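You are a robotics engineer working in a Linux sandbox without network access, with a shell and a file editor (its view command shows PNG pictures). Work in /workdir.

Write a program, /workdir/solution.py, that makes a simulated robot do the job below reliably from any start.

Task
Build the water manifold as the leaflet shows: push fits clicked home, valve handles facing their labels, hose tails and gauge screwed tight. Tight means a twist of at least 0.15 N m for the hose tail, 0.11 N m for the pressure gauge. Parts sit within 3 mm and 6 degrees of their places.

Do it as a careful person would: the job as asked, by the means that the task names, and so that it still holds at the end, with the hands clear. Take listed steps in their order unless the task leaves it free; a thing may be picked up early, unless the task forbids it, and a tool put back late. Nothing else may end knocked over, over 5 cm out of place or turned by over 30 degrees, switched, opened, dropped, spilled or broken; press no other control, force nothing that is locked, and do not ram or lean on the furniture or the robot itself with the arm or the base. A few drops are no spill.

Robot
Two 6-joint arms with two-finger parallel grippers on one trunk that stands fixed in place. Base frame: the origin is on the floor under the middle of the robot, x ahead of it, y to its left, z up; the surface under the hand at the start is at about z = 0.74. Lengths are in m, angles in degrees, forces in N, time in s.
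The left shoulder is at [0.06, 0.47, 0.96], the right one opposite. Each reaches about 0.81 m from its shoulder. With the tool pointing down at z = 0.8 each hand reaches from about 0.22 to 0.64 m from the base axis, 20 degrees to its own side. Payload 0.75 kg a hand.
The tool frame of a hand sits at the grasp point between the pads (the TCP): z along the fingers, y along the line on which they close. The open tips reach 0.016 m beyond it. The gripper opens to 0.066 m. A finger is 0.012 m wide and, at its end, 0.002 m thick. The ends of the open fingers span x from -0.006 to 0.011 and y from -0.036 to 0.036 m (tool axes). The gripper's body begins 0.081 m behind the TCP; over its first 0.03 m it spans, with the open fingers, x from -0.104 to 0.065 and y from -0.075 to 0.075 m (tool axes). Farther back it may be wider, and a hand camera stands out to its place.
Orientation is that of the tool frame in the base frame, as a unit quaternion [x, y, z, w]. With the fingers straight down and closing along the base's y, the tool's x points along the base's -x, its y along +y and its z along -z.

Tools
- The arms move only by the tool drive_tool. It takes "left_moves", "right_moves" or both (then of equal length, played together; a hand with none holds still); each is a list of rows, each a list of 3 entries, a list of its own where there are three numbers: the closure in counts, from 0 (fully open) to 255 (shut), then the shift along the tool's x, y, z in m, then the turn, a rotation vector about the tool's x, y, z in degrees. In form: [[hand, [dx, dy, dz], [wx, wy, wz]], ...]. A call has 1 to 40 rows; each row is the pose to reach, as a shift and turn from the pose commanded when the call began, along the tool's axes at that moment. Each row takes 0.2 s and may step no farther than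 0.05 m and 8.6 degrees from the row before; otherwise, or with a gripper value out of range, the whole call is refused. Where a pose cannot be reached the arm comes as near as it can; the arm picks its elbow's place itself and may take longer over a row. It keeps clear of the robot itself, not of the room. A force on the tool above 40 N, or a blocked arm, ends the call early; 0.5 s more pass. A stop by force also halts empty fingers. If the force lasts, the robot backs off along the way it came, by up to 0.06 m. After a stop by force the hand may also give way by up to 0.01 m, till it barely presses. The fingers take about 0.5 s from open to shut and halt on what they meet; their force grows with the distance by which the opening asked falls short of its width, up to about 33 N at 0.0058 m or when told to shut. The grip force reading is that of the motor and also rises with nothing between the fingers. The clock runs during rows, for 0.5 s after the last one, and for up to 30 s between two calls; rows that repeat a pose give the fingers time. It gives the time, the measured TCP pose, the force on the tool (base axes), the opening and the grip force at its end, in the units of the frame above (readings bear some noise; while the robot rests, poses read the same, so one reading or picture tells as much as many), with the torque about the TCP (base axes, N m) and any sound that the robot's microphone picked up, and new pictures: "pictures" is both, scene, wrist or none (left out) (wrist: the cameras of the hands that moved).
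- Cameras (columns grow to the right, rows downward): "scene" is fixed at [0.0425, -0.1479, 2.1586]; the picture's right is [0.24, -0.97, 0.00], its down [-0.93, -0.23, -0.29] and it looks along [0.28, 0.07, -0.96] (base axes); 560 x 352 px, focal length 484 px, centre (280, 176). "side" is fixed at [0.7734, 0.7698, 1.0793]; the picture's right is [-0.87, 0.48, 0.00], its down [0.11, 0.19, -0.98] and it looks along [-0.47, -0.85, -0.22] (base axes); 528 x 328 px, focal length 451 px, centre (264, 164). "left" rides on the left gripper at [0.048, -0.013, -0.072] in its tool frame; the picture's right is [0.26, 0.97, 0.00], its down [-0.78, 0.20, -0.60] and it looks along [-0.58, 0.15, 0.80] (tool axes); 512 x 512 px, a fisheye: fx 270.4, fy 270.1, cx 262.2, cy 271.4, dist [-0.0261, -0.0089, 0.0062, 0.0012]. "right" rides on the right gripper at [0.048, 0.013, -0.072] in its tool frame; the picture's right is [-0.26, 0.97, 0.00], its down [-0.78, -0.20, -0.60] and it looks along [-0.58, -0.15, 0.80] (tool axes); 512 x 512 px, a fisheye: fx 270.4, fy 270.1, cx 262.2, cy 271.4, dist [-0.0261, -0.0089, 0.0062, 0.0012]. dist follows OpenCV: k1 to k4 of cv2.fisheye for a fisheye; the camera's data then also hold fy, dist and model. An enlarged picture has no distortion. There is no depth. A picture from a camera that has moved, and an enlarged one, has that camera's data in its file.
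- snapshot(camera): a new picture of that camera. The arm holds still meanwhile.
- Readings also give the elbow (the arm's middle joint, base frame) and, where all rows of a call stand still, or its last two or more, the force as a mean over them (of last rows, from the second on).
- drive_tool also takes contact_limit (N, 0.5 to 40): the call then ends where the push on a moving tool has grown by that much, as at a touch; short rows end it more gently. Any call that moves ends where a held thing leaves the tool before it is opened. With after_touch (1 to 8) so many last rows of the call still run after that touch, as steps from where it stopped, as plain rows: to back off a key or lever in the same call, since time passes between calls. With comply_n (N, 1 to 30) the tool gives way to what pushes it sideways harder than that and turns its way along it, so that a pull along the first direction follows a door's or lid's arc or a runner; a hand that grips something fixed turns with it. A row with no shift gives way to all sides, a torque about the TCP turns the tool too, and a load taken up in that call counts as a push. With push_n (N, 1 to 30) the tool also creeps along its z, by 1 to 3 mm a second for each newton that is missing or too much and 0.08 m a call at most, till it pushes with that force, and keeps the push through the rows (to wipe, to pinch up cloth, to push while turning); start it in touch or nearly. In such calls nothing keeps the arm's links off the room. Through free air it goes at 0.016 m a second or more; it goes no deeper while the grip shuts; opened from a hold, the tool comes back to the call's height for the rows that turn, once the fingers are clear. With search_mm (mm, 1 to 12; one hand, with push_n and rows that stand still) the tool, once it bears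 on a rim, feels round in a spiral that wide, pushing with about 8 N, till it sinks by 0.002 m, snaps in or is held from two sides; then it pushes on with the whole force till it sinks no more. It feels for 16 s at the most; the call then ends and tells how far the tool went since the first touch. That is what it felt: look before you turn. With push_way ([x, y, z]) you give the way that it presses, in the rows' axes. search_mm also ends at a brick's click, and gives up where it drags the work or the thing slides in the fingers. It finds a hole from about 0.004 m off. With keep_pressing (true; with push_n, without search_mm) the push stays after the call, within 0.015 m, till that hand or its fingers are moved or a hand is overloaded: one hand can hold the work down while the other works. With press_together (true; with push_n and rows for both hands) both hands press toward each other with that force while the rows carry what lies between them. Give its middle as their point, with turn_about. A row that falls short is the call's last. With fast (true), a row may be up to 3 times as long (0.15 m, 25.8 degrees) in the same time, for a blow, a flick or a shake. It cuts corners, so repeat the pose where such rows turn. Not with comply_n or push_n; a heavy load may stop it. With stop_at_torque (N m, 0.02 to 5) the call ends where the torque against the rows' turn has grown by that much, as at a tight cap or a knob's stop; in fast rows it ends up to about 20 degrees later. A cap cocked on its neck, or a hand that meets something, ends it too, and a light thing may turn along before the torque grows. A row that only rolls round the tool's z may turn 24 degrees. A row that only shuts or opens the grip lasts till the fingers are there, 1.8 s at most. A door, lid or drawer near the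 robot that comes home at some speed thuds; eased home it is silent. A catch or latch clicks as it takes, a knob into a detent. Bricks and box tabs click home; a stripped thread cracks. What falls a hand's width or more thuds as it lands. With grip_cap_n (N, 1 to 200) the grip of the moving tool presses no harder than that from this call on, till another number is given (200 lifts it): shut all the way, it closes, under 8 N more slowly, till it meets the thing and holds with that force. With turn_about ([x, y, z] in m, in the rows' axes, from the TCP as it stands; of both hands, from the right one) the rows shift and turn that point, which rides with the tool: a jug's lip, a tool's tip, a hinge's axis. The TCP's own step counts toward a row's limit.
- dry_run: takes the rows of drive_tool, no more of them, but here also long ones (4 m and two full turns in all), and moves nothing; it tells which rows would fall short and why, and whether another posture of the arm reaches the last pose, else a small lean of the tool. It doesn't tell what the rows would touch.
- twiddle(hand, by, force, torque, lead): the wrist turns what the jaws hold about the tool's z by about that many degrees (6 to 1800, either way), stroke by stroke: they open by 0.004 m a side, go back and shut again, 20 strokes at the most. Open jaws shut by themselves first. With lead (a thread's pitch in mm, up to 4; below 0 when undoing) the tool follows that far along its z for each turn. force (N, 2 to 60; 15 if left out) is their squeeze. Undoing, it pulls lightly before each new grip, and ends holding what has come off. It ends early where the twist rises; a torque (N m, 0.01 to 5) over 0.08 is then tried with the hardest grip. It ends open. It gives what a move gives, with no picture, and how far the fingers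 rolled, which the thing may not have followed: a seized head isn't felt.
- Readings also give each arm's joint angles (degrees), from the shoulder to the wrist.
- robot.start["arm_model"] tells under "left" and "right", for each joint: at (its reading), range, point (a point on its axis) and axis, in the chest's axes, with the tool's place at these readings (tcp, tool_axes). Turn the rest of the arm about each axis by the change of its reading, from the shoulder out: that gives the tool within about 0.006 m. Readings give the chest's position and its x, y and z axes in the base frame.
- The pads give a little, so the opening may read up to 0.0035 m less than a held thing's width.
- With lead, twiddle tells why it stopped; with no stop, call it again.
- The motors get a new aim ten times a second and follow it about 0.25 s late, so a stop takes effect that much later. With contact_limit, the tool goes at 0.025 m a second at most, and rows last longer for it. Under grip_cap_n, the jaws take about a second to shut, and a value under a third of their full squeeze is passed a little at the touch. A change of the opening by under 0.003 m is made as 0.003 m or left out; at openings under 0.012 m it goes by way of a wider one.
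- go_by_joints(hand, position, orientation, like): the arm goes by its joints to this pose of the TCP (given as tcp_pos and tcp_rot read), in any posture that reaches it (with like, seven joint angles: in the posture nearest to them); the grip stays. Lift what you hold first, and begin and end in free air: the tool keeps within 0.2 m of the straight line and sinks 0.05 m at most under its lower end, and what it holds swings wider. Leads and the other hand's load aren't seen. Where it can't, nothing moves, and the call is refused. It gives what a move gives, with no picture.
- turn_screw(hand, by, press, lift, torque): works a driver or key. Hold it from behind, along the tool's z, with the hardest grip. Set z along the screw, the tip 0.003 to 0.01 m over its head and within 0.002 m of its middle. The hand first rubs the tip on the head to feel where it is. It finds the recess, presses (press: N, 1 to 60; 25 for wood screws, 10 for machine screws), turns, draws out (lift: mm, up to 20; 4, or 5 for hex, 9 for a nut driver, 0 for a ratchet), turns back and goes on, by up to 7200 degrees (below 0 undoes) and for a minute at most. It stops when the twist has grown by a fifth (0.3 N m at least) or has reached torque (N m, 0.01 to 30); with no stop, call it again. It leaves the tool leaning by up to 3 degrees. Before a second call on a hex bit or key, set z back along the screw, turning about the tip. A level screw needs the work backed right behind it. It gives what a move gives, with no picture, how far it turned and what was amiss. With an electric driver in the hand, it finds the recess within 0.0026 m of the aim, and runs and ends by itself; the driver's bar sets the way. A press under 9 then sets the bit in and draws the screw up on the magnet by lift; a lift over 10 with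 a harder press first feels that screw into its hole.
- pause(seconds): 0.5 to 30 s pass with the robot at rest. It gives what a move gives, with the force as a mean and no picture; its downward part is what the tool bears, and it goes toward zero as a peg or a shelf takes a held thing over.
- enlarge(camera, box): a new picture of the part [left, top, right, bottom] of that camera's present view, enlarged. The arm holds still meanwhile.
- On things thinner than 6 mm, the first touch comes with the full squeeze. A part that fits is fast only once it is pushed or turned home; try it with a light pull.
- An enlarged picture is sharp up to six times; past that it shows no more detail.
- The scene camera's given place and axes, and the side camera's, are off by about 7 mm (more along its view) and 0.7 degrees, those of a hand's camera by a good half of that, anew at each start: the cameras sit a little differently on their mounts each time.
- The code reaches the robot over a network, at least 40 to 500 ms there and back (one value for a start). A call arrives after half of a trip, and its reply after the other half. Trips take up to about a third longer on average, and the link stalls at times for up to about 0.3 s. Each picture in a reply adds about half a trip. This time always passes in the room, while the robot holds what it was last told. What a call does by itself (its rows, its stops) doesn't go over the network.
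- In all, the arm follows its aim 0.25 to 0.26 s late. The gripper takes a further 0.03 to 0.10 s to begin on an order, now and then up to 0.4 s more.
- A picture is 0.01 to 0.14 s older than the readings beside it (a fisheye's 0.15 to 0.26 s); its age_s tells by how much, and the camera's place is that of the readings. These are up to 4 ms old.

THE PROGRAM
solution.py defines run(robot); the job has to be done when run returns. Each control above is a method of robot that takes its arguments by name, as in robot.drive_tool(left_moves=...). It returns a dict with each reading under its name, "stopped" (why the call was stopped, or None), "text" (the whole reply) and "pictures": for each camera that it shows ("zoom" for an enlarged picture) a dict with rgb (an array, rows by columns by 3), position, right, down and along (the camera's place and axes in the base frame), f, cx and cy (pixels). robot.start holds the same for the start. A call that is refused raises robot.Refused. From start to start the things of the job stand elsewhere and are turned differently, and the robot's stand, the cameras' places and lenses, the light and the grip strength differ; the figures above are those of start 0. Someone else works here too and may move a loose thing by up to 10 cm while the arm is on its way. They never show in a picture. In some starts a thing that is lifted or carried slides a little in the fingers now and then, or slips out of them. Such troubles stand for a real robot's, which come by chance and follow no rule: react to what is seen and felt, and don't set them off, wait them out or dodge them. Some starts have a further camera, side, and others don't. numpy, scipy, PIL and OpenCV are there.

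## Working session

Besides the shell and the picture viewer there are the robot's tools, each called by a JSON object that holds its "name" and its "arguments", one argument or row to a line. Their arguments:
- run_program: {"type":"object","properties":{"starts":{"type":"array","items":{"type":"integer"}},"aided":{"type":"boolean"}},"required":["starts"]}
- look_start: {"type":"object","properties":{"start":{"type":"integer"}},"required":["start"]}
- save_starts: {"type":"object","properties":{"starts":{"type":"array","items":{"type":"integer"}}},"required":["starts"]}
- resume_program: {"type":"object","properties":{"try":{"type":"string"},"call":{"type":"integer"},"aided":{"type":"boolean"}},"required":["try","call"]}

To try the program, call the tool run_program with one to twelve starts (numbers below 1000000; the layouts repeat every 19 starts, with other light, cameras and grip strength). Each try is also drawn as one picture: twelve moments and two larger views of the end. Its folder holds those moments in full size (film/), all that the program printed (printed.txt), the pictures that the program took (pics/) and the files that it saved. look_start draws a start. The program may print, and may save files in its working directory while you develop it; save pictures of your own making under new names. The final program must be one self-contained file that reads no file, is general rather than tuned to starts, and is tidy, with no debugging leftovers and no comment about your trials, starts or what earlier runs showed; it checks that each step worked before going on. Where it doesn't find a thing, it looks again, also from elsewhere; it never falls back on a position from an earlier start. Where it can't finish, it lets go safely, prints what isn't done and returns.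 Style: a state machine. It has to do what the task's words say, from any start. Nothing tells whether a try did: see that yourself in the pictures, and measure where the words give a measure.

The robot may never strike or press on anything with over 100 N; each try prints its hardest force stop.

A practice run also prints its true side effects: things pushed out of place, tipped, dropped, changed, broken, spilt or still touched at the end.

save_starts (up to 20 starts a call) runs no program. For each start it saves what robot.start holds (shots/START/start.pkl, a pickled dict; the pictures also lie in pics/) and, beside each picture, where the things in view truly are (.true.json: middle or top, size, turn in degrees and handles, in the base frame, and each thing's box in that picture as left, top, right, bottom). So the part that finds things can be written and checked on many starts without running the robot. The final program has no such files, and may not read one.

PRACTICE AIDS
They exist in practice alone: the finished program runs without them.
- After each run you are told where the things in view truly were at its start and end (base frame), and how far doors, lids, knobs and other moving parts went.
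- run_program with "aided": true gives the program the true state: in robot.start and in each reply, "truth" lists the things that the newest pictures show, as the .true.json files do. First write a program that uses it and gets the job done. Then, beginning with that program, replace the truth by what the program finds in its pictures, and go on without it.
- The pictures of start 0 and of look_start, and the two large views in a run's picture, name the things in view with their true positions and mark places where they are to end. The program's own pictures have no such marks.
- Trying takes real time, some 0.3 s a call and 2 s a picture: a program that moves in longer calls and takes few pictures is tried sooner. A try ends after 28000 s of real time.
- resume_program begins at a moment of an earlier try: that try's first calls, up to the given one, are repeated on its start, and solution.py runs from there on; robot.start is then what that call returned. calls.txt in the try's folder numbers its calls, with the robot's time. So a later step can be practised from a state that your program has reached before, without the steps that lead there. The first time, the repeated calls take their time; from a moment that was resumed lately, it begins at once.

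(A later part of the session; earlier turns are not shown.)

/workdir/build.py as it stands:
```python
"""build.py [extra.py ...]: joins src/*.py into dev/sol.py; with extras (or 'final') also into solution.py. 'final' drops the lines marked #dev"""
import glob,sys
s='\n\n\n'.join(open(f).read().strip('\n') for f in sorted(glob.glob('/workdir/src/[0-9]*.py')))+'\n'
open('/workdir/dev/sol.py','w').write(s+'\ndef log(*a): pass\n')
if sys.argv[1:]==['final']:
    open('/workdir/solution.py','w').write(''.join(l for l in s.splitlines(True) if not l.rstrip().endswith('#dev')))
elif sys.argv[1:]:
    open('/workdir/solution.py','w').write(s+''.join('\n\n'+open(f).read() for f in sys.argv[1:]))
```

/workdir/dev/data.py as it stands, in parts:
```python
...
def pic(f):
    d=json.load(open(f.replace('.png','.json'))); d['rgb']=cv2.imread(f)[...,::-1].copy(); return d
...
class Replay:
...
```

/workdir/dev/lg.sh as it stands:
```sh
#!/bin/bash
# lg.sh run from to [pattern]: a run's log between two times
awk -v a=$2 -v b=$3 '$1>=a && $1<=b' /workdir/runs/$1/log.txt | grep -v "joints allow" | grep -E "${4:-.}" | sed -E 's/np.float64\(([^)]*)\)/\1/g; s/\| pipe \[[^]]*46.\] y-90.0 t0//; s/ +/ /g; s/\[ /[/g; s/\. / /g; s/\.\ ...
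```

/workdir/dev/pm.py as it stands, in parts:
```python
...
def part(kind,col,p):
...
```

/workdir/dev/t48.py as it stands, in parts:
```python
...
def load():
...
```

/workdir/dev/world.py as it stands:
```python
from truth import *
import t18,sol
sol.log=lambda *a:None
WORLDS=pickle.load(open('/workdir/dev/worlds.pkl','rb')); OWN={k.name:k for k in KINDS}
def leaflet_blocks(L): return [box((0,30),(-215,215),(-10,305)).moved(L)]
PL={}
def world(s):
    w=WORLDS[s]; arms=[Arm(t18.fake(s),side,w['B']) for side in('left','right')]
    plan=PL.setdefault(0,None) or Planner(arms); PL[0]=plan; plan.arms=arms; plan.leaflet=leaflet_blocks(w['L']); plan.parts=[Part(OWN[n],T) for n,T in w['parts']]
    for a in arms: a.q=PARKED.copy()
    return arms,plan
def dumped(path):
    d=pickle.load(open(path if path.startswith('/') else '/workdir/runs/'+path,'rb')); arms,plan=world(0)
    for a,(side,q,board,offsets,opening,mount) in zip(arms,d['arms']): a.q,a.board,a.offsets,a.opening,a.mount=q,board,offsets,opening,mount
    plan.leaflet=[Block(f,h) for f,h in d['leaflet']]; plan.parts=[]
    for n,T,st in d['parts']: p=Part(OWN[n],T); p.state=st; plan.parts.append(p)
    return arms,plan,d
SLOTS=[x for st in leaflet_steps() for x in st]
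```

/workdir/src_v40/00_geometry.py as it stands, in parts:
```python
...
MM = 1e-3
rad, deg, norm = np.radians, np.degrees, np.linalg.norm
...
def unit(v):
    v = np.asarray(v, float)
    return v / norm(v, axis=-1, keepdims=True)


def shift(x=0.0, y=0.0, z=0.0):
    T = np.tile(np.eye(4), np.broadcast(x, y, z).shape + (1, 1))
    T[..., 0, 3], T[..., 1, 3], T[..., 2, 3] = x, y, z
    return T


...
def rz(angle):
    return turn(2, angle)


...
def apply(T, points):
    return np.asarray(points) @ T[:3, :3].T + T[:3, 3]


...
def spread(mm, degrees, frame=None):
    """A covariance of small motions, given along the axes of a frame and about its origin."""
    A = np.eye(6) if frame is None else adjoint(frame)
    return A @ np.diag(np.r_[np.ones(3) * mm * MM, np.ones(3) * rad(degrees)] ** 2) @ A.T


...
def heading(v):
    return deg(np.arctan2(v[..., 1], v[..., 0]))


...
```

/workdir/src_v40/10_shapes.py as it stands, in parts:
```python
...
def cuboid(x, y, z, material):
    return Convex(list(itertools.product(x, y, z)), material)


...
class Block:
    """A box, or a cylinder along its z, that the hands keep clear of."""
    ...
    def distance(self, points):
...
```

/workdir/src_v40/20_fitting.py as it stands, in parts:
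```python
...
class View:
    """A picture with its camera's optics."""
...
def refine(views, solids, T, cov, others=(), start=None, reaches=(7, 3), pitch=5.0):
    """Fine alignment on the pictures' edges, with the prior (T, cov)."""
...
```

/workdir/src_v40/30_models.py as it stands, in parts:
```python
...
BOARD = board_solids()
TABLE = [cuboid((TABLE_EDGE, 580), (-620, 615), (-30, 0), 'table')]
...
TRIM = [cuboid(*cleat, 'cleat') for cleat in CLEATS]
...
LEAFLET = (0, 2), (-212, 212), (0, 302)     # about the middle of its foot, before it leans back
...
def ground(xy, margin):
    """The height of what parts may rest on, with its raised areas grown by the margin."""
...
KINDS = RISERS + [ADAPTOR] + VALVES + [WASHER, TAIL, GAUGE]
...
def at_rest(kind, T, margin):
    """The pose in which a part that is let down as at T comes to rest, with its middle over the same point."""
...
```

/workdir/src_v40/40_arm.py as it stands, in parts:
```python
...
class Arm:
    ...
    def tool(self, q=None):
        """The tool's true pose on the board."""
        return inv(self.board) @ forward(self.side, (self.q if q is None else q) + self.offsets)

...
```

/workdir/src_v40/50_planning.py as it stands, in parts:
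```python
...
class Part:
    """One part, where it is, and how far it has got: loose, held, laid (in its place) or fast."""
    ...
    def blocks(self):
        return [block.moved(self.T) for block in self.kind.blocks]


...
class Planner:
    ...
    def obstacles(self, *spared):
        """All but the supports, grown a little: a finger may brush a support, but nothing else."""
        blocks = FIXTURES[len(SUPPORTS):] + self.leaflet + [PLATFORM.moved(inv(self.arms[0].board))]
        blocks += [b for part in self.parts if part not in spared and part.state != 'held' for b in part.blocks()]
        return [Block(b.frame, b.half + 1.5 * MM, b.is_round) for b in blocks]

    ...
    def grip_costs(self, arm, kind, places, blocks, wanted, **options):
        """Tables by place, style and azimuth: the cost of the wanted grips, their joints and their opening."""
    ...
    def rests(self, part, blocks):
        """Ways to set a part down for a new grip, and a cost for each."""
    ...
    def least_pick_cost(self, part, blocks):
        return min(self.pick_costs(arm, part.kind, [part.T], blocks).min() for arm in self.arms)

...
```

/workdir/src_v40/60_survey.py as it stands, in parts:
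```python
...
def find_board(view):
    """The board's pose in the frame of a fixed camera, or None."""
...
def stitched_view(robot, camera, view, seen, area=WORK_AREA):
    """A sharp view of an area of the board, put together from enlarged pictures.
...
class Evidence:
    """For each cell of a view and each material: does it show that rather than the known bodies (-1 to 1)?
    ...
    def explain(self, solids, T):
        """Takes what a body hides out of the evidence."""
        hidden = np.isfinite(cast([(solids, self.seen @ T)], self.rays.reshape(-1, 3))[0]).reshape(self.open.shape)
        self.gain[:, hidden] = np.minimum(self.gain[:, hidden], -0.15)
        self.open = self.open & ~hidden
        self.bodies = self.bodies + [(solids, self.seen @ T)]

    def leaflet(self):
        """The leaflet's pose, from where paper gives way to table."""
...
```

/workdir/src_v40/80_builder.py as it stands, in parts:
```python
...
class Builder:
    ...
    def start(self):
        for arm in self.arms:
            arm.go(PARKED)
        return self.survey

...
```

View /workdir/pics/a.png

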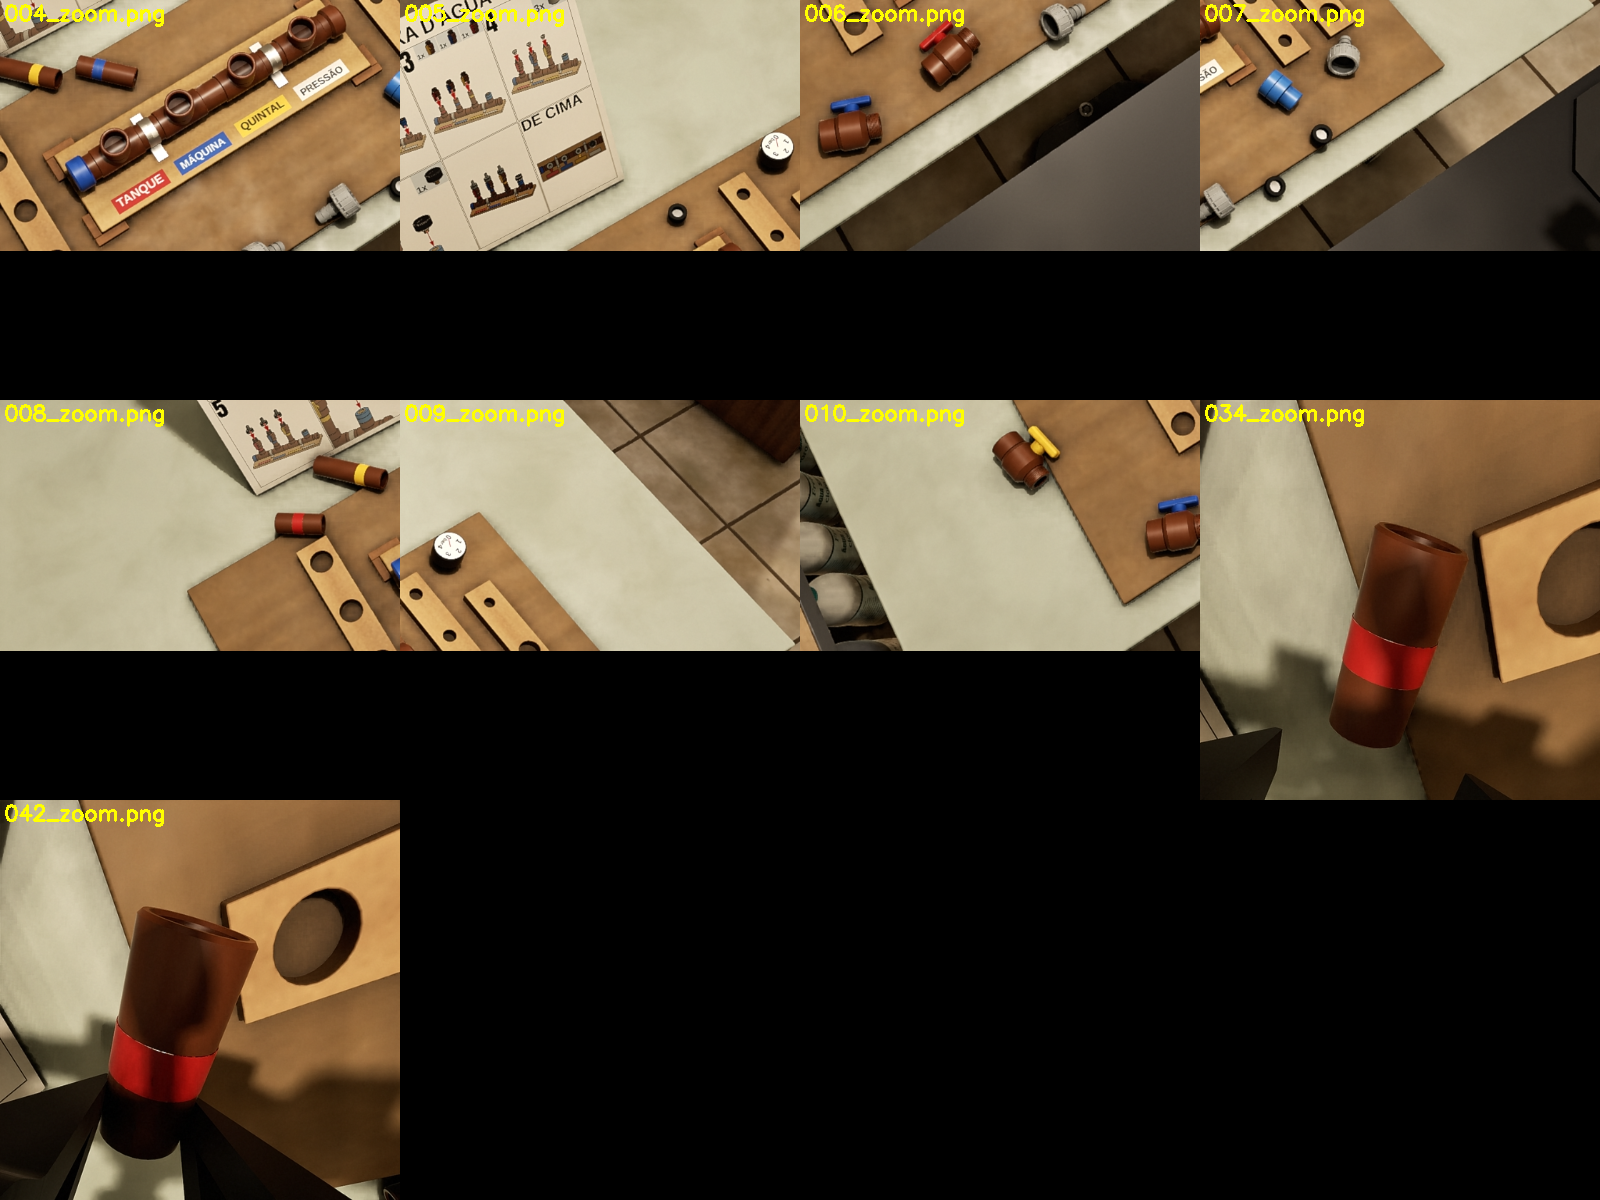

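```bash
cd /workdir; python - <<'EOF'
import cv2,numpy as np
d='/workdir/runs/040_start7019/pics/'
ims=[cv2.imread(d+f'{n}_zoom.png') for n in ('050','054')]
cv2.imwrite('/workdir/pics/a.png',cv2.resize(np.hstack(ims),None,fx=1.4,fy=1.4,interpolation=cv2.INTER_CUBIC))
EOF
```

```text
(no output)
```

View /workdir/pics/a.png

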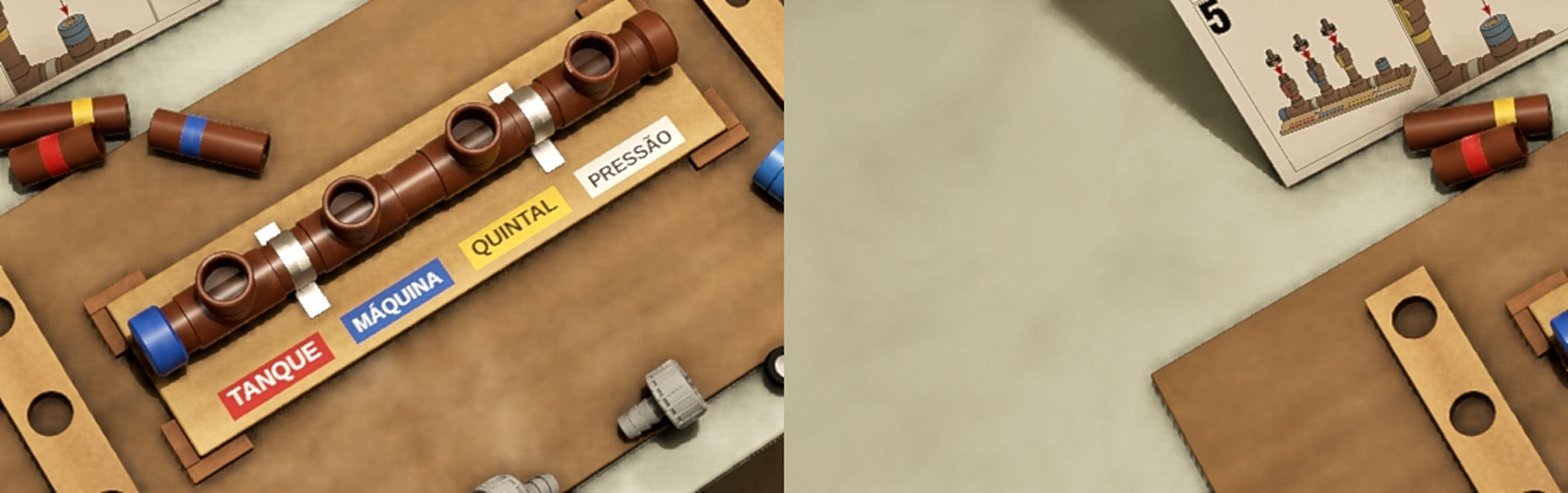

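```bash
cd /workdir; python build.py; cat > dev/t74.py <<'EOF'
from world import *
from data import pic,Replay
import glob,os,time
d='/workdir/runs/040_start7019/pics/'
view=View(pic(d+'049_scene.png')); seen=find_board(view)
big=stitched_view(Replay([d+f'0{n}_zoom.png' for n in range(50,57)]),'scene',view,seen)
seen=refine([big],BOARD,seen,spread(2,0.2),[(TABLE,seen)],pitch=6).T
ev=Evidence(big,seen,[(BOARD+TRIM,seen),(TABLE,seen)]); L=ev.leaflet(); ev.explain([cuboid(*LEAFLET,'paper')],L)
parts=ev.parts([k for k in KINDS for _ in range(k.count)])
for p in parts: print(p.kind.name,(p.middle*1000).round(),p.T[:3,2].round(2))
print(L[:3,3],heading(L[:3,0]))
WORLDS[7019]=dict(B=shift(0.465,0.01,0.74),L=L,parts=[(p.kind.name,p.T) for p in parts])
pickle.dump(WORLDS[7019],open('/workdir/dev/w7019.pkl','wb'))
EOF
cd dev; OMP_NUM_THREADS=1 timeout 560 python t74.py; cat t18.py | head -30
```

```text
yellow valve [  7. 420.  20.] [-0.98 -0.22 -0.01]
red valve [-143.  179.   32.] [ 0.16 -0.99  0.  ]
blue valve [-153.  311.   31.] [-0.36 -0.93 -0.  ]
blue riser [112.  83.  25.] [0.74 0.68 0.01]
gauge adaptor [-106. -203.   29.] [0.96 0.27 0.01]
yellow riser [179. 154.  13.] [-0.39 -0.92 -0.02]
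hose tail [-106. -299.   27.] [ 0.61 -0.7  -0.38]
pressure gauge [ 108. -315.   30.] [0.   0.01 1.  ]
hose tail [-177.   49.   27.] [-0.03 -0.92 -0.38]
hose tail [-175.  -48.   28.] [ 0.04  0.93 -0.37]
red riser [161. 165.  15.] [ 0.28  0.95 -0.12]
strainer washer [-195. -129.    9.] [ 0. -0.  1.]
strainer washer [-175. -210.   21.] [0.01 0.01 1.  ]
strainer washer [ 107. -164.   21.] [0. 0. 1.]
[0.2  0.07 0.  ] -2.849999999999999
from truth import *
import time,sys
def hyps(x,B):
    k=NAMES[x['name']]; out=[]
    for az in ((x['yaw']+90,x['yaw']-90) if x['tilt']>5 else [0]):
        for roll in ((0,) if k.is_round else (116,-116) if x['tilt']>20 else np.arange(0,360,20)):
            R=rz(az)@ry(x['tilt'])@rz(roll); out.append(inv(B)@shift(*(x['centre']-apply(R,true_mid(k))))@R)
    return out
def goals():
    G={}
    for i,y in enumerate(SOCKET_Y):
        T=shift(SOCKET_X*MM,y*MM,SOCKET_TOP*MM); st=[RISERS[i],VALVES[i],WASHER,TAIL] if i<3 else [ADAPTOR,GAUGE]
        for n,k in enumerate(st):
            T=T@shift(z=-k.seat); G[i,n]=(k,T@shift(z=0.0045*(k is WASHER))); T=T@shift(z=k.length)
    return G
class R: pass
def fake(s):
    r=R(); r.start=pickle.load(open(f'/workdir/shots/{s}/start.pkl','rb')); return r
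if __name__=='__main__':
  G=goals(); order=[(0,0),(1,0),(2,0),(3,0),(0,1),(1,1),(2,1),(0,2),(1,2),(2,2),(2,3),(1,3),(0,3),(3,1)]
  for s in map(int,sys.argv[1:]):
    tr=things(s); B=true_board(tr); arms=[Arm(fake(s),side,B) for side in('left','right')]
    t=time.time(); plan=Planner(arms); plan.leaflet=[Block(shift(0.19,0,0)@ry(28)@shift(0.01,0,0.15),[0.01,0.34,0.15])]
    rng=np.random.default_rng(s)
    for x in tr:
        if x['name'] in NAMES: h=hyps(x,B); plan.parts.append(Part(NAMES[x['name']],h[rng.integers(len(h))]))
    print('start',s,B[:2,3],len(plan.parts),round(time.time()-t,1))
    for key in order:
        k,goal=G[key]; c=[p for p in plan.parts if p.kind is k and p.state=='loose']
        if not c: continue
```

```bash
cd /workdir/dev; cat > t75.py <<'EOF'
from world import *
import time
WORLDS[7019]=pickle.load(open('/workdir/dev/w7019.pkl','rb'))
_fake=t18.fake; t18.fake=lambda s:_fake(s%19)
arms,plan=world(7019)
P={p.kind.name:p for p in plan.parts}; red,yel,blue=P['red riser'],P['yellow riser'],P['blue riser']
def report(part,blocks,what):
    g=plan.grips[part.kind]
    for arm in arms:
        c=plan.grip_costs(arm,part.kind,[part.T],blocks,np.isfinite(g.cost))[0][0]+g.cost
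        n=np.isfinite(c).sum(); 
        if n:
            k=np.unravel_index(c.argmin(),c.shape); tool=part.T@g.poses[k]
            print(part.kind.name,what,arm.side,'n',n,'best',c.min().round(1),'lean',g.lean[k[0]],'roll',g.roll[k[0]],'width',g.width[k[0]],'z',tool[:3,2].round(2),'y',tool[:3,1].round(2), 'ends',np.isfinite(c[np.abs(g.roll)==90]).sum())
        else: print(part.kind.name,what,arm.side,'none')
for part,other in((red,yel),(yel,red)):
    report(part,plan.obstacles(part),'all'); report(part,plan.obstacles(part,blue),'no blue'); report(part,plan.obstacles(part,other,blue),'no other')
    L=plan.leaflet; plan.leaflet=[]; report(part,plan.obstacles(part,blue),'no leaflet'); plan.leaflet=L
EOF
OMP_NUM_THREADS=1 timeout 560 python t75.py
```

```text
red riser all left none
red riser all right none
red riser no blue left none
red riser no blue right none
red riser no other left n 12 best 8.7 lean 90.0 roll 90.0 width 0.055 z [ 0.45 -0.23 -0.86] y [ 0.28  0.95 -0.12] ends 4
red riser no other right none
red riser no leaflet left none
red riser no leaflet right none
yellow riser all left none
yellow riser all right none
yellow riser no blue left none
yellow riser no blue right none
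yellow riser no other left n 34 best 6.2 lean 95.0 roll 0.0 width 0.025 z [ 0.43 -0.26 -0.86] y [ 0.79 -0.35  0.5 ] ends 0
yellow riser no other right none
yellow riser no leaflet left none
yellow riser no leaflet right none
```

```bash
cd /workdir; ls -t dev/*.py | head -30; for f in $(ls -t dev/t6*.py | head -8); do echo "== $f"; head -c 500 $f; done
```

```text
dev/t75.py
dev/t74.py
dev/sol.py
dev/t73.py
dev/t72.py
dev/t71.py
dev/t70.py
dev/exp_flip.py
dev/t77.py
dev/t76.py
dev/exp_twist.py
dev/t69.py
dev/t68.py
dev/log.py
dev/t67.py
dev/t66.py
dev/t65.py
dev/t64.py
dev/t63.py
dev/t62.py
dev/t61.py
dev/t60.py
dev/t53.py
dev/t52.py
dev/t51.py
dev/t50.py
dev/exp_squash.py
dev/t49.py
dev/t48.py
dev/t47.py
== dev/t69.py
import re,glob,sys,numpy as np
rows=[]
for d in sorted(glob.glob('/workdir/runs/03[023]_start*')):
    cur=None
    for l in open(d+'/log.txt'):
        if '## take_thread' in l: cur=dict(name=d[-4:]+('G' if 'gauge' in l else l.split()[-2][0]),s=[],free=[]); rows.append(cur)
        elif '## check_tight' in l: cur=None
        elif cur is not None:
            m=re.search(r'reach miss .* lean (\S+) (\[.*\])',l)
            if m: cur['lean']=float(m[1]); cur['q']=re.sub(r'[. ]+',' ',m[2])
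       == dev/t68.py
from world import *
arms,plan,d=dumped('032_start3053/trouble567.pkl')
print([(p.kind.name,(p.middle*1000).round()) for p in plan.parts if p.state=='loose'], (plan.leaflet[0].frame[:3,3]*1000).round(), arms[1].board[:3,3])
ck=pickle.load(open('/workdir/runs/032_start3053/ck9.pkl','rb'))
T0=[T for n,T,st,o in ck['parts'] if 'washer' in n and st=='loose'][0]
m=apply(T0,WASHER.middle); print(T0.round(3),m)
p=Part(WASHER,T0); plan.parts.append(p); slot=SLOTS[9]
for tilt in (0,8,14,16,20,24):
 for le== dev/t67.py
from world import *
arms,plan,d=dumped('032_start3053/trouble567.pkl')
print([(p.kind.name,(p.middle*1000).round()) for p in plan.parts if p.state=='loose'], (plan.leaflet[0].frame[:3,3]*1000).round())
ck=pickle.load(open('/workdir/runs/032_start3053/ck9.pkl','rb'))
T=[T for n,T,st,o in ck['parts'] if 'washer' in n and st=='loose'][0]; print(T.round(3))
p=Part(WASHER,T); plan.parts.append(p); slot=SLOTS[9]
for least in (-1.8,-2.5,-3.2,-4):
  sol.LEAST_GAP=least*MM; out=[]
  for dx,dz in ((0,0),(== dev/t66.py
import re,glob,sys,numpy as np
out=[];errs=[]
for d in sorted(glob.glob('/workdir/runs/'+sys.argv[1]+'_start*')):
    last=None; pend=None; L=open(d+'/log.txt').read().splitlines()
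    for i,l in enumerate(L):
        m=re.search(r'standing (\w+) valve \[.*?\] (\w+) \S+ \[.*?\] \[(.*?)\]',l)
        if m:
            t=re.search(r'valve \[[^]]*\] y(-?\d+)',L[i+1]); a=float(m[3].split()[-1]); last=(a,int(t[1]) if t else None)
            if t and m[2]=='True': errs.append(a-int(t[1]))
        m=r== dev/t65.py
import re,glob,sys
rows=[]
for d in sorted(glob.glob('/workdir/runs/03[02]_start*')):
    cur=None
    for l in open(d+'/log.txt'):
        if '## take_thread hose' in l: cur=dict(name=d[-4:]+l.split()[-2][0],s=[],v0=None); rows.append(cur)
        elif '## check_tight' in l: cur=None
        elif cur is not None:
            m=re.search(r'turned (\S+) of (\S+) F(\d+)',l)
            if m: turn=(-float(m[1]),-float(m[2]),int(m[3]))
            m=re.search(r'twist (\S+) idle (\S+)',l)
           == dev/t64.py
from world import *
arms,plan,d=dumped('028_start17/trouble196.pkl')
import data
p=Part(ADAPTOR,shift(.162,-.293,.0167)@rz(90)@pose(ADAPTOR.lying[0][:3,:3],(0,0,0))@shift(*-ADAPTOR.middle)); plan.parts=[x for x in plan.parts if x.kind is not ADAPTOR]+[p]
for yaw in (75,90,105,270):
    p.T=shift(.162,-.293,.0167)@rz(yaw)@pose(ADAPTOR.lying[0][:3,:3],(0,0,0))@shift(*-ADAPTOR.middle)
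    leg=plan.route(p,SLOTS[3].target); print(yaw,round(leg.cost,1),leg.arm and leg.arm.side,leg.arm and leg.place[:== dev/t63.py
from data import *
for d in sorted(glob.glob('/workdir/runs/028_start*')):
    fs=sorted(glob.glob(d+'/pics/*.png'),key=lambda f:int(os.path.basename(f).split('_')[0])); out={'left':[],'right':[]}
    for i,f in enumerate(fs[:-1]):
        side=os.path.basename(f)[4:-4]
        if side in out and 'zoom' in fs[i+1] and len(out[side])<5:
            v=View(pic(f)); t=View(pic(fs[i+1])); uv=np.mgrid[20:490:8,20:490:8].reshape(2,-1).T+0.5
            rays=t.rays(uv)@t.stated[:3,:3].T@v.stated[:3,:3]== dev/t62.py
from data import *
for d in sorted(glob.glob('/workdir/runs/028_start*'))+sorted(glob.glob('/workdir/runs/024_start*')):
    fs=sorted(glob.glob(d+'/pics/*.png'),key=lambda f:int(os.path.basename(f).split('_')[0]))
    for i,f in enumerate(fs):
        if f.endswith('_scene.png') and not f.endswith('000_scene.png') and i+1<len(fs) and 'zoom' in fs[i+1]:
            v=View(pic(f)); out=[]
            for g in fs[i+1:]:
                if 'zoom' not in g: break
                t=View(pic(g)); uv=n
```

```bash
cd /workdir; cat dev/t76.py; echo ======; cat dev/t77.py; echo =====; grep -h "left the tool\|slipped out" runs/03[0-9]_start*/printed.txt runs/040_start*/printed.txt runs/028_start*/printed.txt | cut -c1-60 | sort | uniq -c; grep -l "left the tool\|slipped out" runs/03[0-9]_start*/printed.txt runs/040_start*/printed.txt runs/028_start*/printed.txt
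```

```text
"""parts that fell early on their way: is there a route, or a rough grip?"""
from world import *
import sys,time,t74
rng=np.random.default_rng(int(sys.argv[1])); out=[]; t0=time.time()
for s in range(int(sys.argv[1])%2,19,2):
    arms,plan=world(s); parts=list(plan.parts); done=[]
    for slot in SLOTS:
        p=min((x for x in parts if x.kind is slot.kind and x.state=='loose'),key=lambda x:norm(x.middle-slot.goal[:3,3])); T0=p.T; start=p.middle
        blocks=plan.obstacles(p); k=p.kind
        for _ in range(2):
            for _ in range(30):
                xy=start[:2]+0.4*rng.random()*(slot.goal[:2,3]-start[:2])+rng.normal(0,0.04,2)
                rest=k.rests[rng.integers(len(k.rests))] if rng.random()<(0.5 if k.family in('washer','gauge') else 0.25) else k.lying[rng.integers(len(k.lying))]
                T=at_rest(k,shift(*xy)@rz(rng.uniform(0,360))@rest,0)
                c=apply(T,k.corners)
                if min(b.distance(c).min() for b in blocks)>-1.5*MM and xy[0]>-0.21: break
            else: continue
            p.T=T; cost=plan.route(p,slot.target).cost; r=(0,)
            if not np.isfinite(cost):
                r=t74.rough(plan,p); print(s,k.name,(p.middle*1000).round(),T[:3,2].round(1),'pick',plan.least_pick_cost(p,blocks),[x if isinstance(x,str) else round(float(x),3 if x<1 else 0) for x in r],flush=True)
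            out.append((s,SLOTS.index(slot),k.name,T,cost,r[0],[(x.kind.name,x.T,x.state) for x in parts if x is not p]))
        p.T,p.state=slot.goal,'fast'
    pickle.dump(out,open(f'falls{sys.argv[1]}.pkl','wb'))
c=np.array([x[4:6] for x in out]); print(len(c),np.isinf(c).sum(0),round(time.time()-t0))
======
from world import *
import sys,time
def trial(stations,lying,leans,only=None):
    WASHER.stations=np.array(stations)*[MM,MM,1]; WASHER.lying=[WASHER.resting(ry(t)) for t in lying]; sol.LEANS=leans
    world(0); PL[0].grips[WASHER]=Grips(WASHER)
    out=[x for k in (0,1) for x in pickle.load(open(f'falls{k}.pkl','rb')) if 'washer' in x[2] and np.isinf(x[4])]
    for s,i,name,T,cost,r,others in out[:only]:
        arms,plan=world(s); plan.parts=[]
        for m,T2,st in others: p=Part(OWN[m],T2); p.state=st; plan.parts.append(p)
        p=Part(WASHER,T); plan.parts.append(p); t=time.time(); txt=f'{s} {(p.middle*1000).round()} {T[2,2]:.1f}'
        for n in range(4):
            leg=plan.route(p,SLOTS[i].target)
            if not leg.arm: txt+=' NONE'; break
            fit=leg.place is SLOTS[i].target
            tool,q,w,o=plan.grip(leg.arm,p,leg.place,fit); ih=inv(tool)@p.T
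            t2=plan.placing(leg.arm,p,ih,w,leg.place,fit)[1]
            txt+=f" | {leg.cost:.0f} w{w*1000:.0f} z{apply(inv(ih),[0.00375,0,0.0125])[2]*1000:.0f} lean {angle_between(tool[:3,2],[0,0,-1]):.0f}>{angle_between(t2[:3,2],[0,0,-1]):.0f} tilt {angle_between(leg.place[:3,2],[0,0,1]):.0f}"
            if fit: break
            p.T=at_rest(WASHER,leg.place,0) if leg.place[2,2]<0.9 else leg.place
        print(txt,round(time.time()-t),flush=True)
L=LEANS[:-2]+(150,160,180)
if sys.argv[1]=='a': trial([(14.5,12,0),(11,12,1.5)],(67,90),LEANS)
if sys.argv[1]=='b': trial([(14.5,12,0),(3,7.4,1.5)],(67,90),LEANS)
=====
      1 blue valve: the left arm was stopped in row 5 (left hand): t
      1 gauge adaptor: the right arm was stopped in row 5 (right han
      1 hose tail on the red valve: the right arm was stopped in row
      2 pressure gauge: the right arm was stopped in row 5 (right ha
      1 red riser: the left arm was stopped in row 5 (left hand): th
      1 red valve: the left arm was stopped in row 9 (left hand): th
      1 strainer washer on the blue valve: the right arm was stopped
      1 strainer washer on the red valve: the right arm was stopped 
      2 strainer washer on the yellow valve: the right arm was stopp
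      1 yellow valve: the left arm was stopped in row 7 (left hand):
      1 yellow valve: the right arm was stopped in row 5 (right hand
runs/034_start5028/printed.txt
runs/034_start5030/printed.txt
runs/038_start6004/printed.txt
runs/038_start6010/printed.txt
runs/038_start6014/printed.txt
runs/038_start6022/printed.txt
runs/040_start7019/printed.txt
runs/040_start7025/printed.txt
runs/040_start7029/printed.txt
runs/028_start17/printed.txt
runs/028_start3/printed.txt
runs/028_start4/printed.txt
runs/028_start9/printed.txt
```

```bash
cd /workdir/dev; cat > t78.py <<'EOF'
"""parts that fell and rolled till they met something: can they be picked?"""
from world import *
import sys,time
rng=np.random.default_rng(int(sys.argv[1])); out=[]; t0=time.time()
def hits(k,T,blocks):
    c=apply(T,k.corners); return min(b.distance(c).min() for b in blocks)<1.5*MM-1.5*MM
for s in range(int(sys.argv[1])%2,19,2):
    arms,plan=world(s); parts=list(plan.parts)
    for slot in SLOTS:
        p=min((x for x in parts if x.kind is slot.kind and x.state=='loose'),key=lambda x:norm(x.middle-slot.goal[:3,3])); T0=p.T; start=p.middle
        k=p.kind; real=[Block(b.frame,b.half-1.5*MM,b.is_round) for b in plan.obstacles(p)]
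        for _ in range(6):
            for _ in range(30):
                xy=start[:2]+0.5*rng.random()*(slot.goal[:2,3]-start[:2])+rng.normal(0,0.03,2)
                rest=k.rests[rng.integers(len(k.rests))] if rng.random()<(0.5 if k.family in('washer','gauge') else 0.2) else k.lying[rng.integers(len(k.lying))]
                T=at_rest(k,shift(*xy)@rz(rng.uniform(0,360))@rest,0)
                if not hits(k,T,real) and xy[0]>-0.21: break
            else: continue
            far=rng.exponential(0.06 if k.family in('riser','adaptor') else 0.025)
            way=np.cross(T[:3,2],[0,0,1])*rng.choice([-1,1]) if abs(T[2,2])<0.7 else rz(rng.uniform(0,360))[:3,0]
            way=unit(way)
            for _ in range(int(far/0.002)):
                N=shift(*way*0.002)@T; c=apply(N,k.corners)
                if hits(k,N,real) or (ground(c[:,:2],0)-c[:,2]).max()>0.003 or c[:,0].mean()<-0.215: break
                T=N if (ground(c[:,:2],0)-c[:,2]).max()>-0.002 else at_rest(k,N,0)
            T=at_rest(k,T,0)
            p.T=T; cost=plan.least_pick_cost(p,plan.obstacles(p))
            out.append((s,SLOTS.index(slot),k.name,T,cost,[(x.kind.name,x.T,x.state) for x in parts if x is not p]))
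        p.T,p.state=slot.goal,'fast'
    pickle.dump(out,open(f'rolls{sys.argv[1]}.pkl','wb'))
c=np.array([x[4] for x in out]); print(len(c),np.isinf(c).sum(0),round(time.time()-t0))
EOF
(OMP_NUM_THREADS=1 timeout 570 python t78.py 0 & OMP_NUM_THREADS=1 timeout 570 python t78.py 1; wait)
```

```text
756 41 106
840 35 110
```

```bash
cd /workdir/dev; cat > t79.py <<'EOF'
from world import *
import sys,time
def scene(x):
    s,i,name,T,cost,others=x; arms,plan=world(s); plan.parts=[]
    for m,T2,st in others: p=Part(OWN[m],T2); p.state=st; plan.parts.append(p)
    p=Part(OWN[name],T); plan.parts.append(p); return plan,p
def grown(bs,g): return [Block(b.frame,np.maximum(b.half+g,1e-4),b.is_round) for b in bs]
if __name__=='__main__':
  out=[x for x in pickle.load(open(f'rolls{sys.argv[1]}.pkl','rb')) if np.isinf(x[4])]
  for x in out:
    plan,p=scene(x); loose=[q for q in plan.parts if q.state=='loose' and q is not p]
    near=[q for q in loose if norm(q.middle-p.middle)<0.2]
    base=plan.obstacles(p,*loose); f=lambda b:round(float(plan.least_pick_cost(p,b)),0)
    r=dict(noloose=f(base))
    if np.isfinite(r['noloose']):
        r['movable']=[(q.kind.name.split()[-1],round(norm(q.middle-p.middle)*1000),round(float(plan.least_pick_cost(q,plan.obstacles(q))))if np.isfinite(plan.least_pick_cost(q,plan.obstacles(q))) else 'X') for q in near if np.isfinite(f(plan.obstacles(p,q)))]
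        r['give']=[f(base+grown([b for q in loose for b in q.blocks()],-g*MM)) for g in (2,5,8)]
    else:
        L=plan.leaflet; plan.leaflet=[]; r['noleaflet']=f(plan.obstacles(p,*loose)); plan.leaflet=L
        r['nothing']=f([b for b in plan.obstacles(*plan.parts) if b.half.max()>0.29 and b.half.min()>0.1])
    print(x[0],x[1],p.kind.name,(p.middle*1000).round(),p.T[:3,2].round(1),r,flush=True)
EOF
(OMP_NUM_THREADS=1 timeout 570 python t79.py 0 > o0.txt & OMP_NUM_THREADS=1 timeout 570 python t79.py 1 > o1.txt; wait); cat o0.txt o1.txt | sed -E 's/ +/ /g; s/\. / /g; s/\.\]/]/g'
```

```text
0 4 red valve [88 43 32] [ 1 -0.2 -0 ] {'noloose': inf, 'noleaflet': inf, 'nothing': 3.0}
2 7 strainer washer [ 42 -28 38] [-0.1 -1 0 ] {'noloose': inf, 'noleaflet': inf, 'nothing': 1.0}
2 8 strainer washer [ -66 -289 22] [-0.8 0.3 0.5] {'noloose': inf, 'noleaflet': inf, 'nothing': inf}
2 8 strainer washer [ -20 -127 36] [0.6 0.7 0.5] {'noloose': 22.0, 'movable': [('tail', 105, 1)], 'give': [inf, inf, inf]}
4 6 yellow valve [75 80 37] [-0.7 0.7 0.3] {'noloose': inf, 'noleaflet': inf, 'nothing': 3.0}
4 6 yellow valve [75 41 32] [-0.4 0.9 0.1] {'noloose': inf, 'noleaflet': inf, 'nothing': 3.0}
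4 7 strainer washer [ 75 -87 23] [-0.1 0 -1 ] {'noloose': inf, 'noleaflet': inf, 'nothing': 6.0}
4 7 strainer washer [103 -12 21] [0 0 1] {'noloose': inf, 'noleaflet': inf, 'nothing': 2.0}
4 7 strainer washer [ 67 -76 21] [-0 0 -1] {'noloose': inf, 'noleaflet': inf, 'nothing': 8.0}
6 3 gauge adaptor [ 204 -226 17] [0.4 0.9 0 ] {'noloose': inf, 'noleaflet': inf, 'nothing': inf}
6 7 strainer washer [-120 -88 22] [0.5 0.7 0.5] {'noloose': 1.0, 'movable': [('tail', 40, 1)], 'give': [6.0, 3.0, 2.0]}
8 1 blue riser [68 82 26] [-0 -1 0] {'noloose': inf, 'noleaflet': inf, 'nothing': inf}
8 1 blue riser [174 1 16] [ 0.6 0.8 -0.1] {'noloose': inf, 'noleaflet': inf, 'nothing': inf}
8 7 strainer washer [ 69 -108 26] [-0.7 -0.7 0 ] {'noloose': inf, 'noleaflet': inf, 'nothing': 5.0}
8 7 strainer washer [ 86 -38 21] [ 0 0 -1] {'noloose': inf, 'noleaflet': inf, 'nothing': 6.0}
8 7 strainer washer [ 66 -35 22] [0.5 0.7 0.5] {'noloose': inf, 'noleaflet': inf, 'nothing': inf}
8 7 strainer washer [ 54 -66 38] [-1 -0.1 0 ] {'noloose': inf, 'noleaflet': inf, 'nothing': 1.0}
8 7 strainer washer [ 66 -40 22] [ 0.6 -0.6 0.5] {'noloose': inf, 'noleaflet': inf, 'nothing': inf}
10 6 yellow valve [85 16 32] [-0.8 0.7 0 ] {'noloose': inf, 'noleaflet': inf, 'nothing': 2.0}
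10 6 yellow valve [73 23 32] [-0 -1 0] {'noloose': inf, 'noleaflet': inf, 'nothing': inf}
12 2 yellow riser [ 59 624 13] [ 1 -0 0] {'noloose': inf, 'noleaflet': inf, 'nothing': inf}
12 5 blue valve [83 94 39] [-0.2 -1 0.2] {'noloose': inf, 'noleaflet': inf, 'nothing': 3.0}
12 5 blue valve [65 93 42] [ 0.9 0.3 -0.3] {'noloose': inf, 'noleaflet': inf, 'nothing': 2.0}
14 10 hose tail [73 -6 32] [-1 -0.3 0.1] {'noloose': inf, 'noleaflet': inf, 'nothing': 2.0}
14 10 hose tail [161 43 15] [-0.4 -0.8 -0.4] {'noloose': inf, 'noleaflet': inf, 'nothing': inf}
14 10 hose tail [102 -21 27] [ 0.6 -0.7 -0.4] {'noloose': inf, 'noleaflet': inf, 'nothing': 1.0}
14 10 hose tail [158 25 21] [ 0.4 0.6 -0.7] {'noloose': inf, 'noleaflet': inf, 'nothing': inf}
14 10 hose tail [65 22 34] [ 0.5 0.4 -0.8] {'noloose': inf, 'noleaflet': inf, 'nothing': 1.0}
14 10 hose tail [149 35 21] [ 0.3 -0.6 -0.7] {'noloose': inf, 'noleaflet': inf, 'nothing': 13.0}
16 6 yellow valve [74 47 36] [ 0.9 -0.4 -0.3] {'noloose': inf, 'noleaflet': inf, 'nothing': 2.0}
16 8 strainer washer [183 -92 10] [-0.7 0.5 0.5] {'noloose': inf, 'noleaflet': inf, 'nothing': inf}
16 8 strainer washer [ 57 -89 34] [-0.4 0 -0.9] {'noloose': inf, 'noleaflet': inf, 'nothing': 3.0}
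16 8 strainer washer [118 -42 22] [-0.4 0.7 0.5] {'noloose': inf, 'noleaflet': inf, 'nothing': 2.0}
16 9 strainer washer [ -14 -148 38] [-0.6 0.8 0 ] {'noloose': inf, 'noleaflet': inf, 'nothing': 1.0}
18 7 strainer washer [-126 -65 24] [-0.5 -0.8 0 ] {'noloose': 1.0, 'movable': [('tail', 26, 3)], 'give': [15.0, 4.0, 3.0]}
1 0 red riser [410 384 13] [ 0.4 -0.9 0 ] {'noloose': inf, 'noleaflet': inf, 'nothing': inf}
1 7 strainer washer [-15 -98 38] [-0.7 0.7 0 ] {'noloose': inf, 'noleaflet': inf, 'nothing': 1.0}
1 9 strainer washer [ -17 -161 38] [-0.1 1 0 ] {'noloose': inf, 'noleaflet': inf, 'nothing': 1.0}
1 11 hose tail [75 43 36] [0 0 1] {'noloose': inf, 'noleaflet': inf, 'nothing': 2.0}
1 11 hose tail [111 66 27] [ 0.3 0.9 -0.4] {'noloose': inf, 'noleaflet': inf, 'nothing': 3.0}
1 11 hose tail [71 81 27] [-0.2 -0.9 -0.4] {'noloose': inf, 'noleaflet': inf, 'nothing': inf}
1 11 hose tail [60 38 34] [ 0.4 -0.5 -0.8] {'noloose': inf, 'noleaflet': inf, 'nothing': 1.0}
5 6 yellow valve [109 -13 44] [0 0 1] {'noloose': inf, 'noleaflet': inf, 'nothing': 0.0}
5 13 pressure gauge [ 10 -214 33] [-1 0 -0] {'noloose': inf, 'noleaflet': inf, 'nothing': 13.0}
7 6 yellow valve [ 81 -10 34] [-0.9 -0.4 0.2] {'noloose': inf, 'noleaflet': inf, 'nothing': 4.0}
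7 6 yellow valve [106 88 31] [-0.7 0.7 0 ] {'noloose': inf, 'noleaflet': inf, 'nothing': 3.0}
7 6 yellow valve [65 13 44] [-0.9 0.4 0.1] {'noloose': inf, 'noleaflet': inf, 'nothing': 2.0}
7 6 yellow valve [90 76 32] [ 0.8 0.5 -0 ] {'noloose': inf, 'noleaflet': inf, 'nothing': 4.0}
7 7 strainer washer [-139 -126 22] [-0.8 -0.3 0.5] {'noloose': 1.0, 'movable': [('tail', 25, 2)], 'give': [17.0, 4.0, 2.0]}
7 9 strainer washer [ -39 -213 22] [-0.8 -0.4 0.5] {'noloose': inf, 'noleaflet': inf, 'nothing': inf}
9 7 strainer washer [-149 -110 24] [0.9 0.3 0 ] {'noloose': 1.0, 'movable': [('tail', 25, 4)], 'give': [25.0, 13.0, 4.0]}
11 1 blue riser [ 19 212 26] [-1 -0 -0] {'noloose': inf, 'noleaflet': inf, 'nothing': 15.0}
11 6 yellow valve [74 36 38] [-0.7 -0.7 0.1] {'noloose': inf, 'noleaflet': inf, 'nothing': 3.0}
11 6 yellow valve [72 31 39] [-1 -0 0.2] {'noloose': inf, 'noleaflet': inf, 'nothing': 3.0}
11 6 yellow valve [78 55 35] [ 0.9 -0.1 -0.3] {'noloose': inf, 'noleaflet': inf, 'nothing': 1.0}
11 6 yellow valve [63 5 42] [-0.8 -0.6 0.3] {'noloose': inf, 'noleaflet': inf, 'nothing': 3.0}
13 8 strainer washer [ 78 -113 24] [0.8 0.6 0 ] {'noloose': 11.0, 'movable': [('tail', 94, 2)], 'give': [11.0, 11.0, 11.0]}
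13 8 strainer washer [107 -82 24] [-0.5 -0.9 0 ] {'noloose': inf, 'noleaflet': inf, 'nothing': 2.0}
13 8 strainer washer [ 181 -112 10] [-0.2 0.6 0.8] {'noloose': inf, 'noleaflet': inf, 'nothing': inf}
13 8 strainer washer [135 -68 24] [-0 -1 0] {'noloose': inf, 'noleaflet': inf, 'nothing': 23.0}
13 8 strainer washer [ 77 -111 24] [ 0.2 -1 0 ] {'noloose': inf, 'noleaflet': inf, 'nothing': 5.0}
15 2 yellow riser [70 74 25] [ 0 -1 -0] {'noloose': inf, 'noleaflet': inf, 'nothing': inf}
15 10 hose tail [58 32 34] [ 0.6 0 -0.8] {'noloose': inf, 'noleaflet': inf, 'nothing': 1.0}
15 10 hose tail [ 71 100 27] [-0.2 -0.9 -0.4] {'noloose': inf, 'noleaflet': inf, 'nothing': inf}
15 10 hose tail [59 27 33] [-1 -0.1 0.1] {'noloose': inf, 'noleaflet': inf, 'nothing': 4.0}
15 10 hose tail [138 61 24] [-1 -0.1 -0.2] {'noloose': inf, 'noleaflet': inf, 'nothing': 17.0}
15 10 hose tail [124 76 27] [ 0.9 -0.3 -0.4] {'noloose': inf, 'noleaflet': inf, 'nothing': 1.0}
17 1 blue riser [ 77 125 28] [ 0.1 -1 -0.1] {'noloose': 3.0, 'movable': [('riser', 61, 2)], 'give': [22.0, 22.0, 5.0]}
17 1 blue riser [ 53 136 39] [ 0.1 -1 0 ] {'noloose': inf, 'noleaflet': inf, 'nothing': 1.0}
17 1 blue riser [245 161 13] [0.5 0.9 0 ] {'noloose': inf, 'noleaflet': inf, 'nothing': inf}
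17 2 yellow riser [64 41 35] [ 0.5 -0.8 -0.2] {'noloose': inf, 'noleaflet': inf, 'nothing': 2.0}
17 2 yellow riser [147 69 24] [ 0.2 -1 -0.1] {'noloose': inf, 'noleaflet': inf, 'nothing': 6.0}
17 2 yellow riser [165 74 17] [-0.3 -0.9 0.1] {'noloose': inf, 'noleaflet': inf, 'nothing': inf}
17 7 strainer washer [ -22 -111 36] [ 0.3 -0.8 0.5] {'noloose': inf, 'noleaflet': inf, 'nothing': 1.0}
17 7 strainer washer [ -6 -217 24] [-1 -0.1 0 ] {'noloose': inf, 'noleaflet': inf, 'nothing': 9.0}
17 8 strainer washer [ -56 -216 22] [ 0.9 -0 0.5] {'noloose': inf, 'noleaflet': inf, 'nothing': inf}
```

```bash
cd /workdir/dev; cat > t80.py <<'EOF'
from t79 import *
allx=pickle.load(open(f'rolls{sys.argv[1]}.pkl','rb'))
out=[x for x in allx if np.isinf(x[4])]; n=0
for x in out:
    plan,p=scene(x); fast=[q for q in plan.parts if q.state=='fast']; loose=[q for q in plan.parts if q.state=='loose' and q is not p]
    c=plan.least_pick_cost(p,plan.obstacles(p,*fast,*loose)); n+=np.isfinite(c)
    print(x[0],x[1],p.kind.name,(p.middle*1000).round(),'bare',round(float(c),0),flush=True)
print('fixed',n,'of',len(out))
behind=[x for x in allx if apply(x[3],OWN[x[2]].middle)[0]>0.04 and abs(apply(x[3],OWN[x[2]].middle)[1])<0.2]
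print('behind',len(behind),sum(np.isinf(x[4]) for x in behind))
if sys.argv[1]=='0':
  import glob
  for f in sorted(glob.glob('/workdir/runs/038_start6004/trouble*.pkl'))[:2]:
    arms,plan,d=dumped(f); print(f,arms[0].board[:3,3],[(p.kind.name,(p.middle*1000).round(),p.T[:3,2].round(1)) for p in plan.parts if 'red valve' in p.kind.name])
EOF
(OMP_NUM_THREADS=1 timeout 570 python t80.py 0 > o0.txt & OMP_NUM_THREADS=1 timeout 570 python t80.py 1 > o1.txt; wait); cat o0.txt o1.txt | sed -E 's/ +/ /g; s/\. / /g; s/\.\]/]/g' | grep -v "bare inf"; bash lg.sh 038_start6004 300 480 'found red valve|TROUBLE|leg red valve' | head
```

```text
0 4 red valve [88 43 32] bare 5.0
2 8 strainer washer [ -20 -127 36] bare 22.0
4 6 yellow valve [75 80 37] bare 5.0
6 7 strainer washer [-120 -88 22] bare 1.0
8 7 strainer washer [ 69 -108 26] bare 15.0
8 7 strainer washer [ 86 -38 21] bare 7.0
8 7 strainer washer [ 54 -66 38] bare 9.0
10 6 yellow valve [85 16 32] bare 17.0
12 5 blue valve [83 94 39] bare 16.0
14 10 hose tail [149 35 21] bare 16.0
16 6 yellow valve [74 47 36] bare 6.0
16 8 strainer washer [ 57 -89 34] bare 8.0
16 8 strainer washer [118 -42 22] bare 2.0
18 7 strainer washer [-126 -65 24] bare 1.0
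fixed 14 of 35
behind 122 28
/workdir/runs/038_start6004/trouble228.pkl [ 0.46 -0.04 0.74] [('red valve', array([113., 81., 32]), array([-0.9, -0.4, -0 ]))]
/workdir/runs/038_start6004/trouble232.pkl [ 0.46 -0.04 0.74] []
1 11 hose tail [75 43 36] bare 3.0
5 6 yellow valve [109 -13 44] bare 1.0
7 6 yellow valve [106 88 31] bare 3.0
7 6 yellow valve [65 13 44] bare 2.0
7 6 yellow valve [90 76 32] bare 5.0
7 7 strainer washer [-139 -126 22] bare 1.0
9 7 strainer washer [-149 -110 24] bare 1.0
11 6 yellow valve [74 36 38] bare 4.0
11 6 yellow valve [72 31 39] bare 4.0
11 6 yellow valve [78 55 35] bare 2.0
11 6 yellow valve [63 5 42] bare 6.0
13 8 strainer washer [ 78 -113 24] bare 6.0
13 8 strainer washer [107 -82 24] bare 2.0
15 10 hose tail [124 76 27] bare 3.0
17 1 blue riser [ 77 125 28] bare 3.0
17 2 yellow riser [64 41 35] bare 23.0
fixed 16 of 41
behind 99 30
 397.9 TROUBLE there is no way to take it
 402.2 found red valve 547 0.59 0.46 [183 83 20]
 402.2 TROUBLE there is no way to take it
 402.2 found red valve 597 0.62 0.45 [184 84 20]
 402.2 TROUBLE there is no way to take it
 402.2 found red valve 551 0.59 0.46 [183 83 20]
 402.2 TROUBLE there is no way to take it
 402.2 found red valve 588 0.61 0.46 [183 83 20]
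 402.2 TROUBLE there is no way to take it
 402.2 found red valve 544 0.59 0.46 [183 83 20]
```

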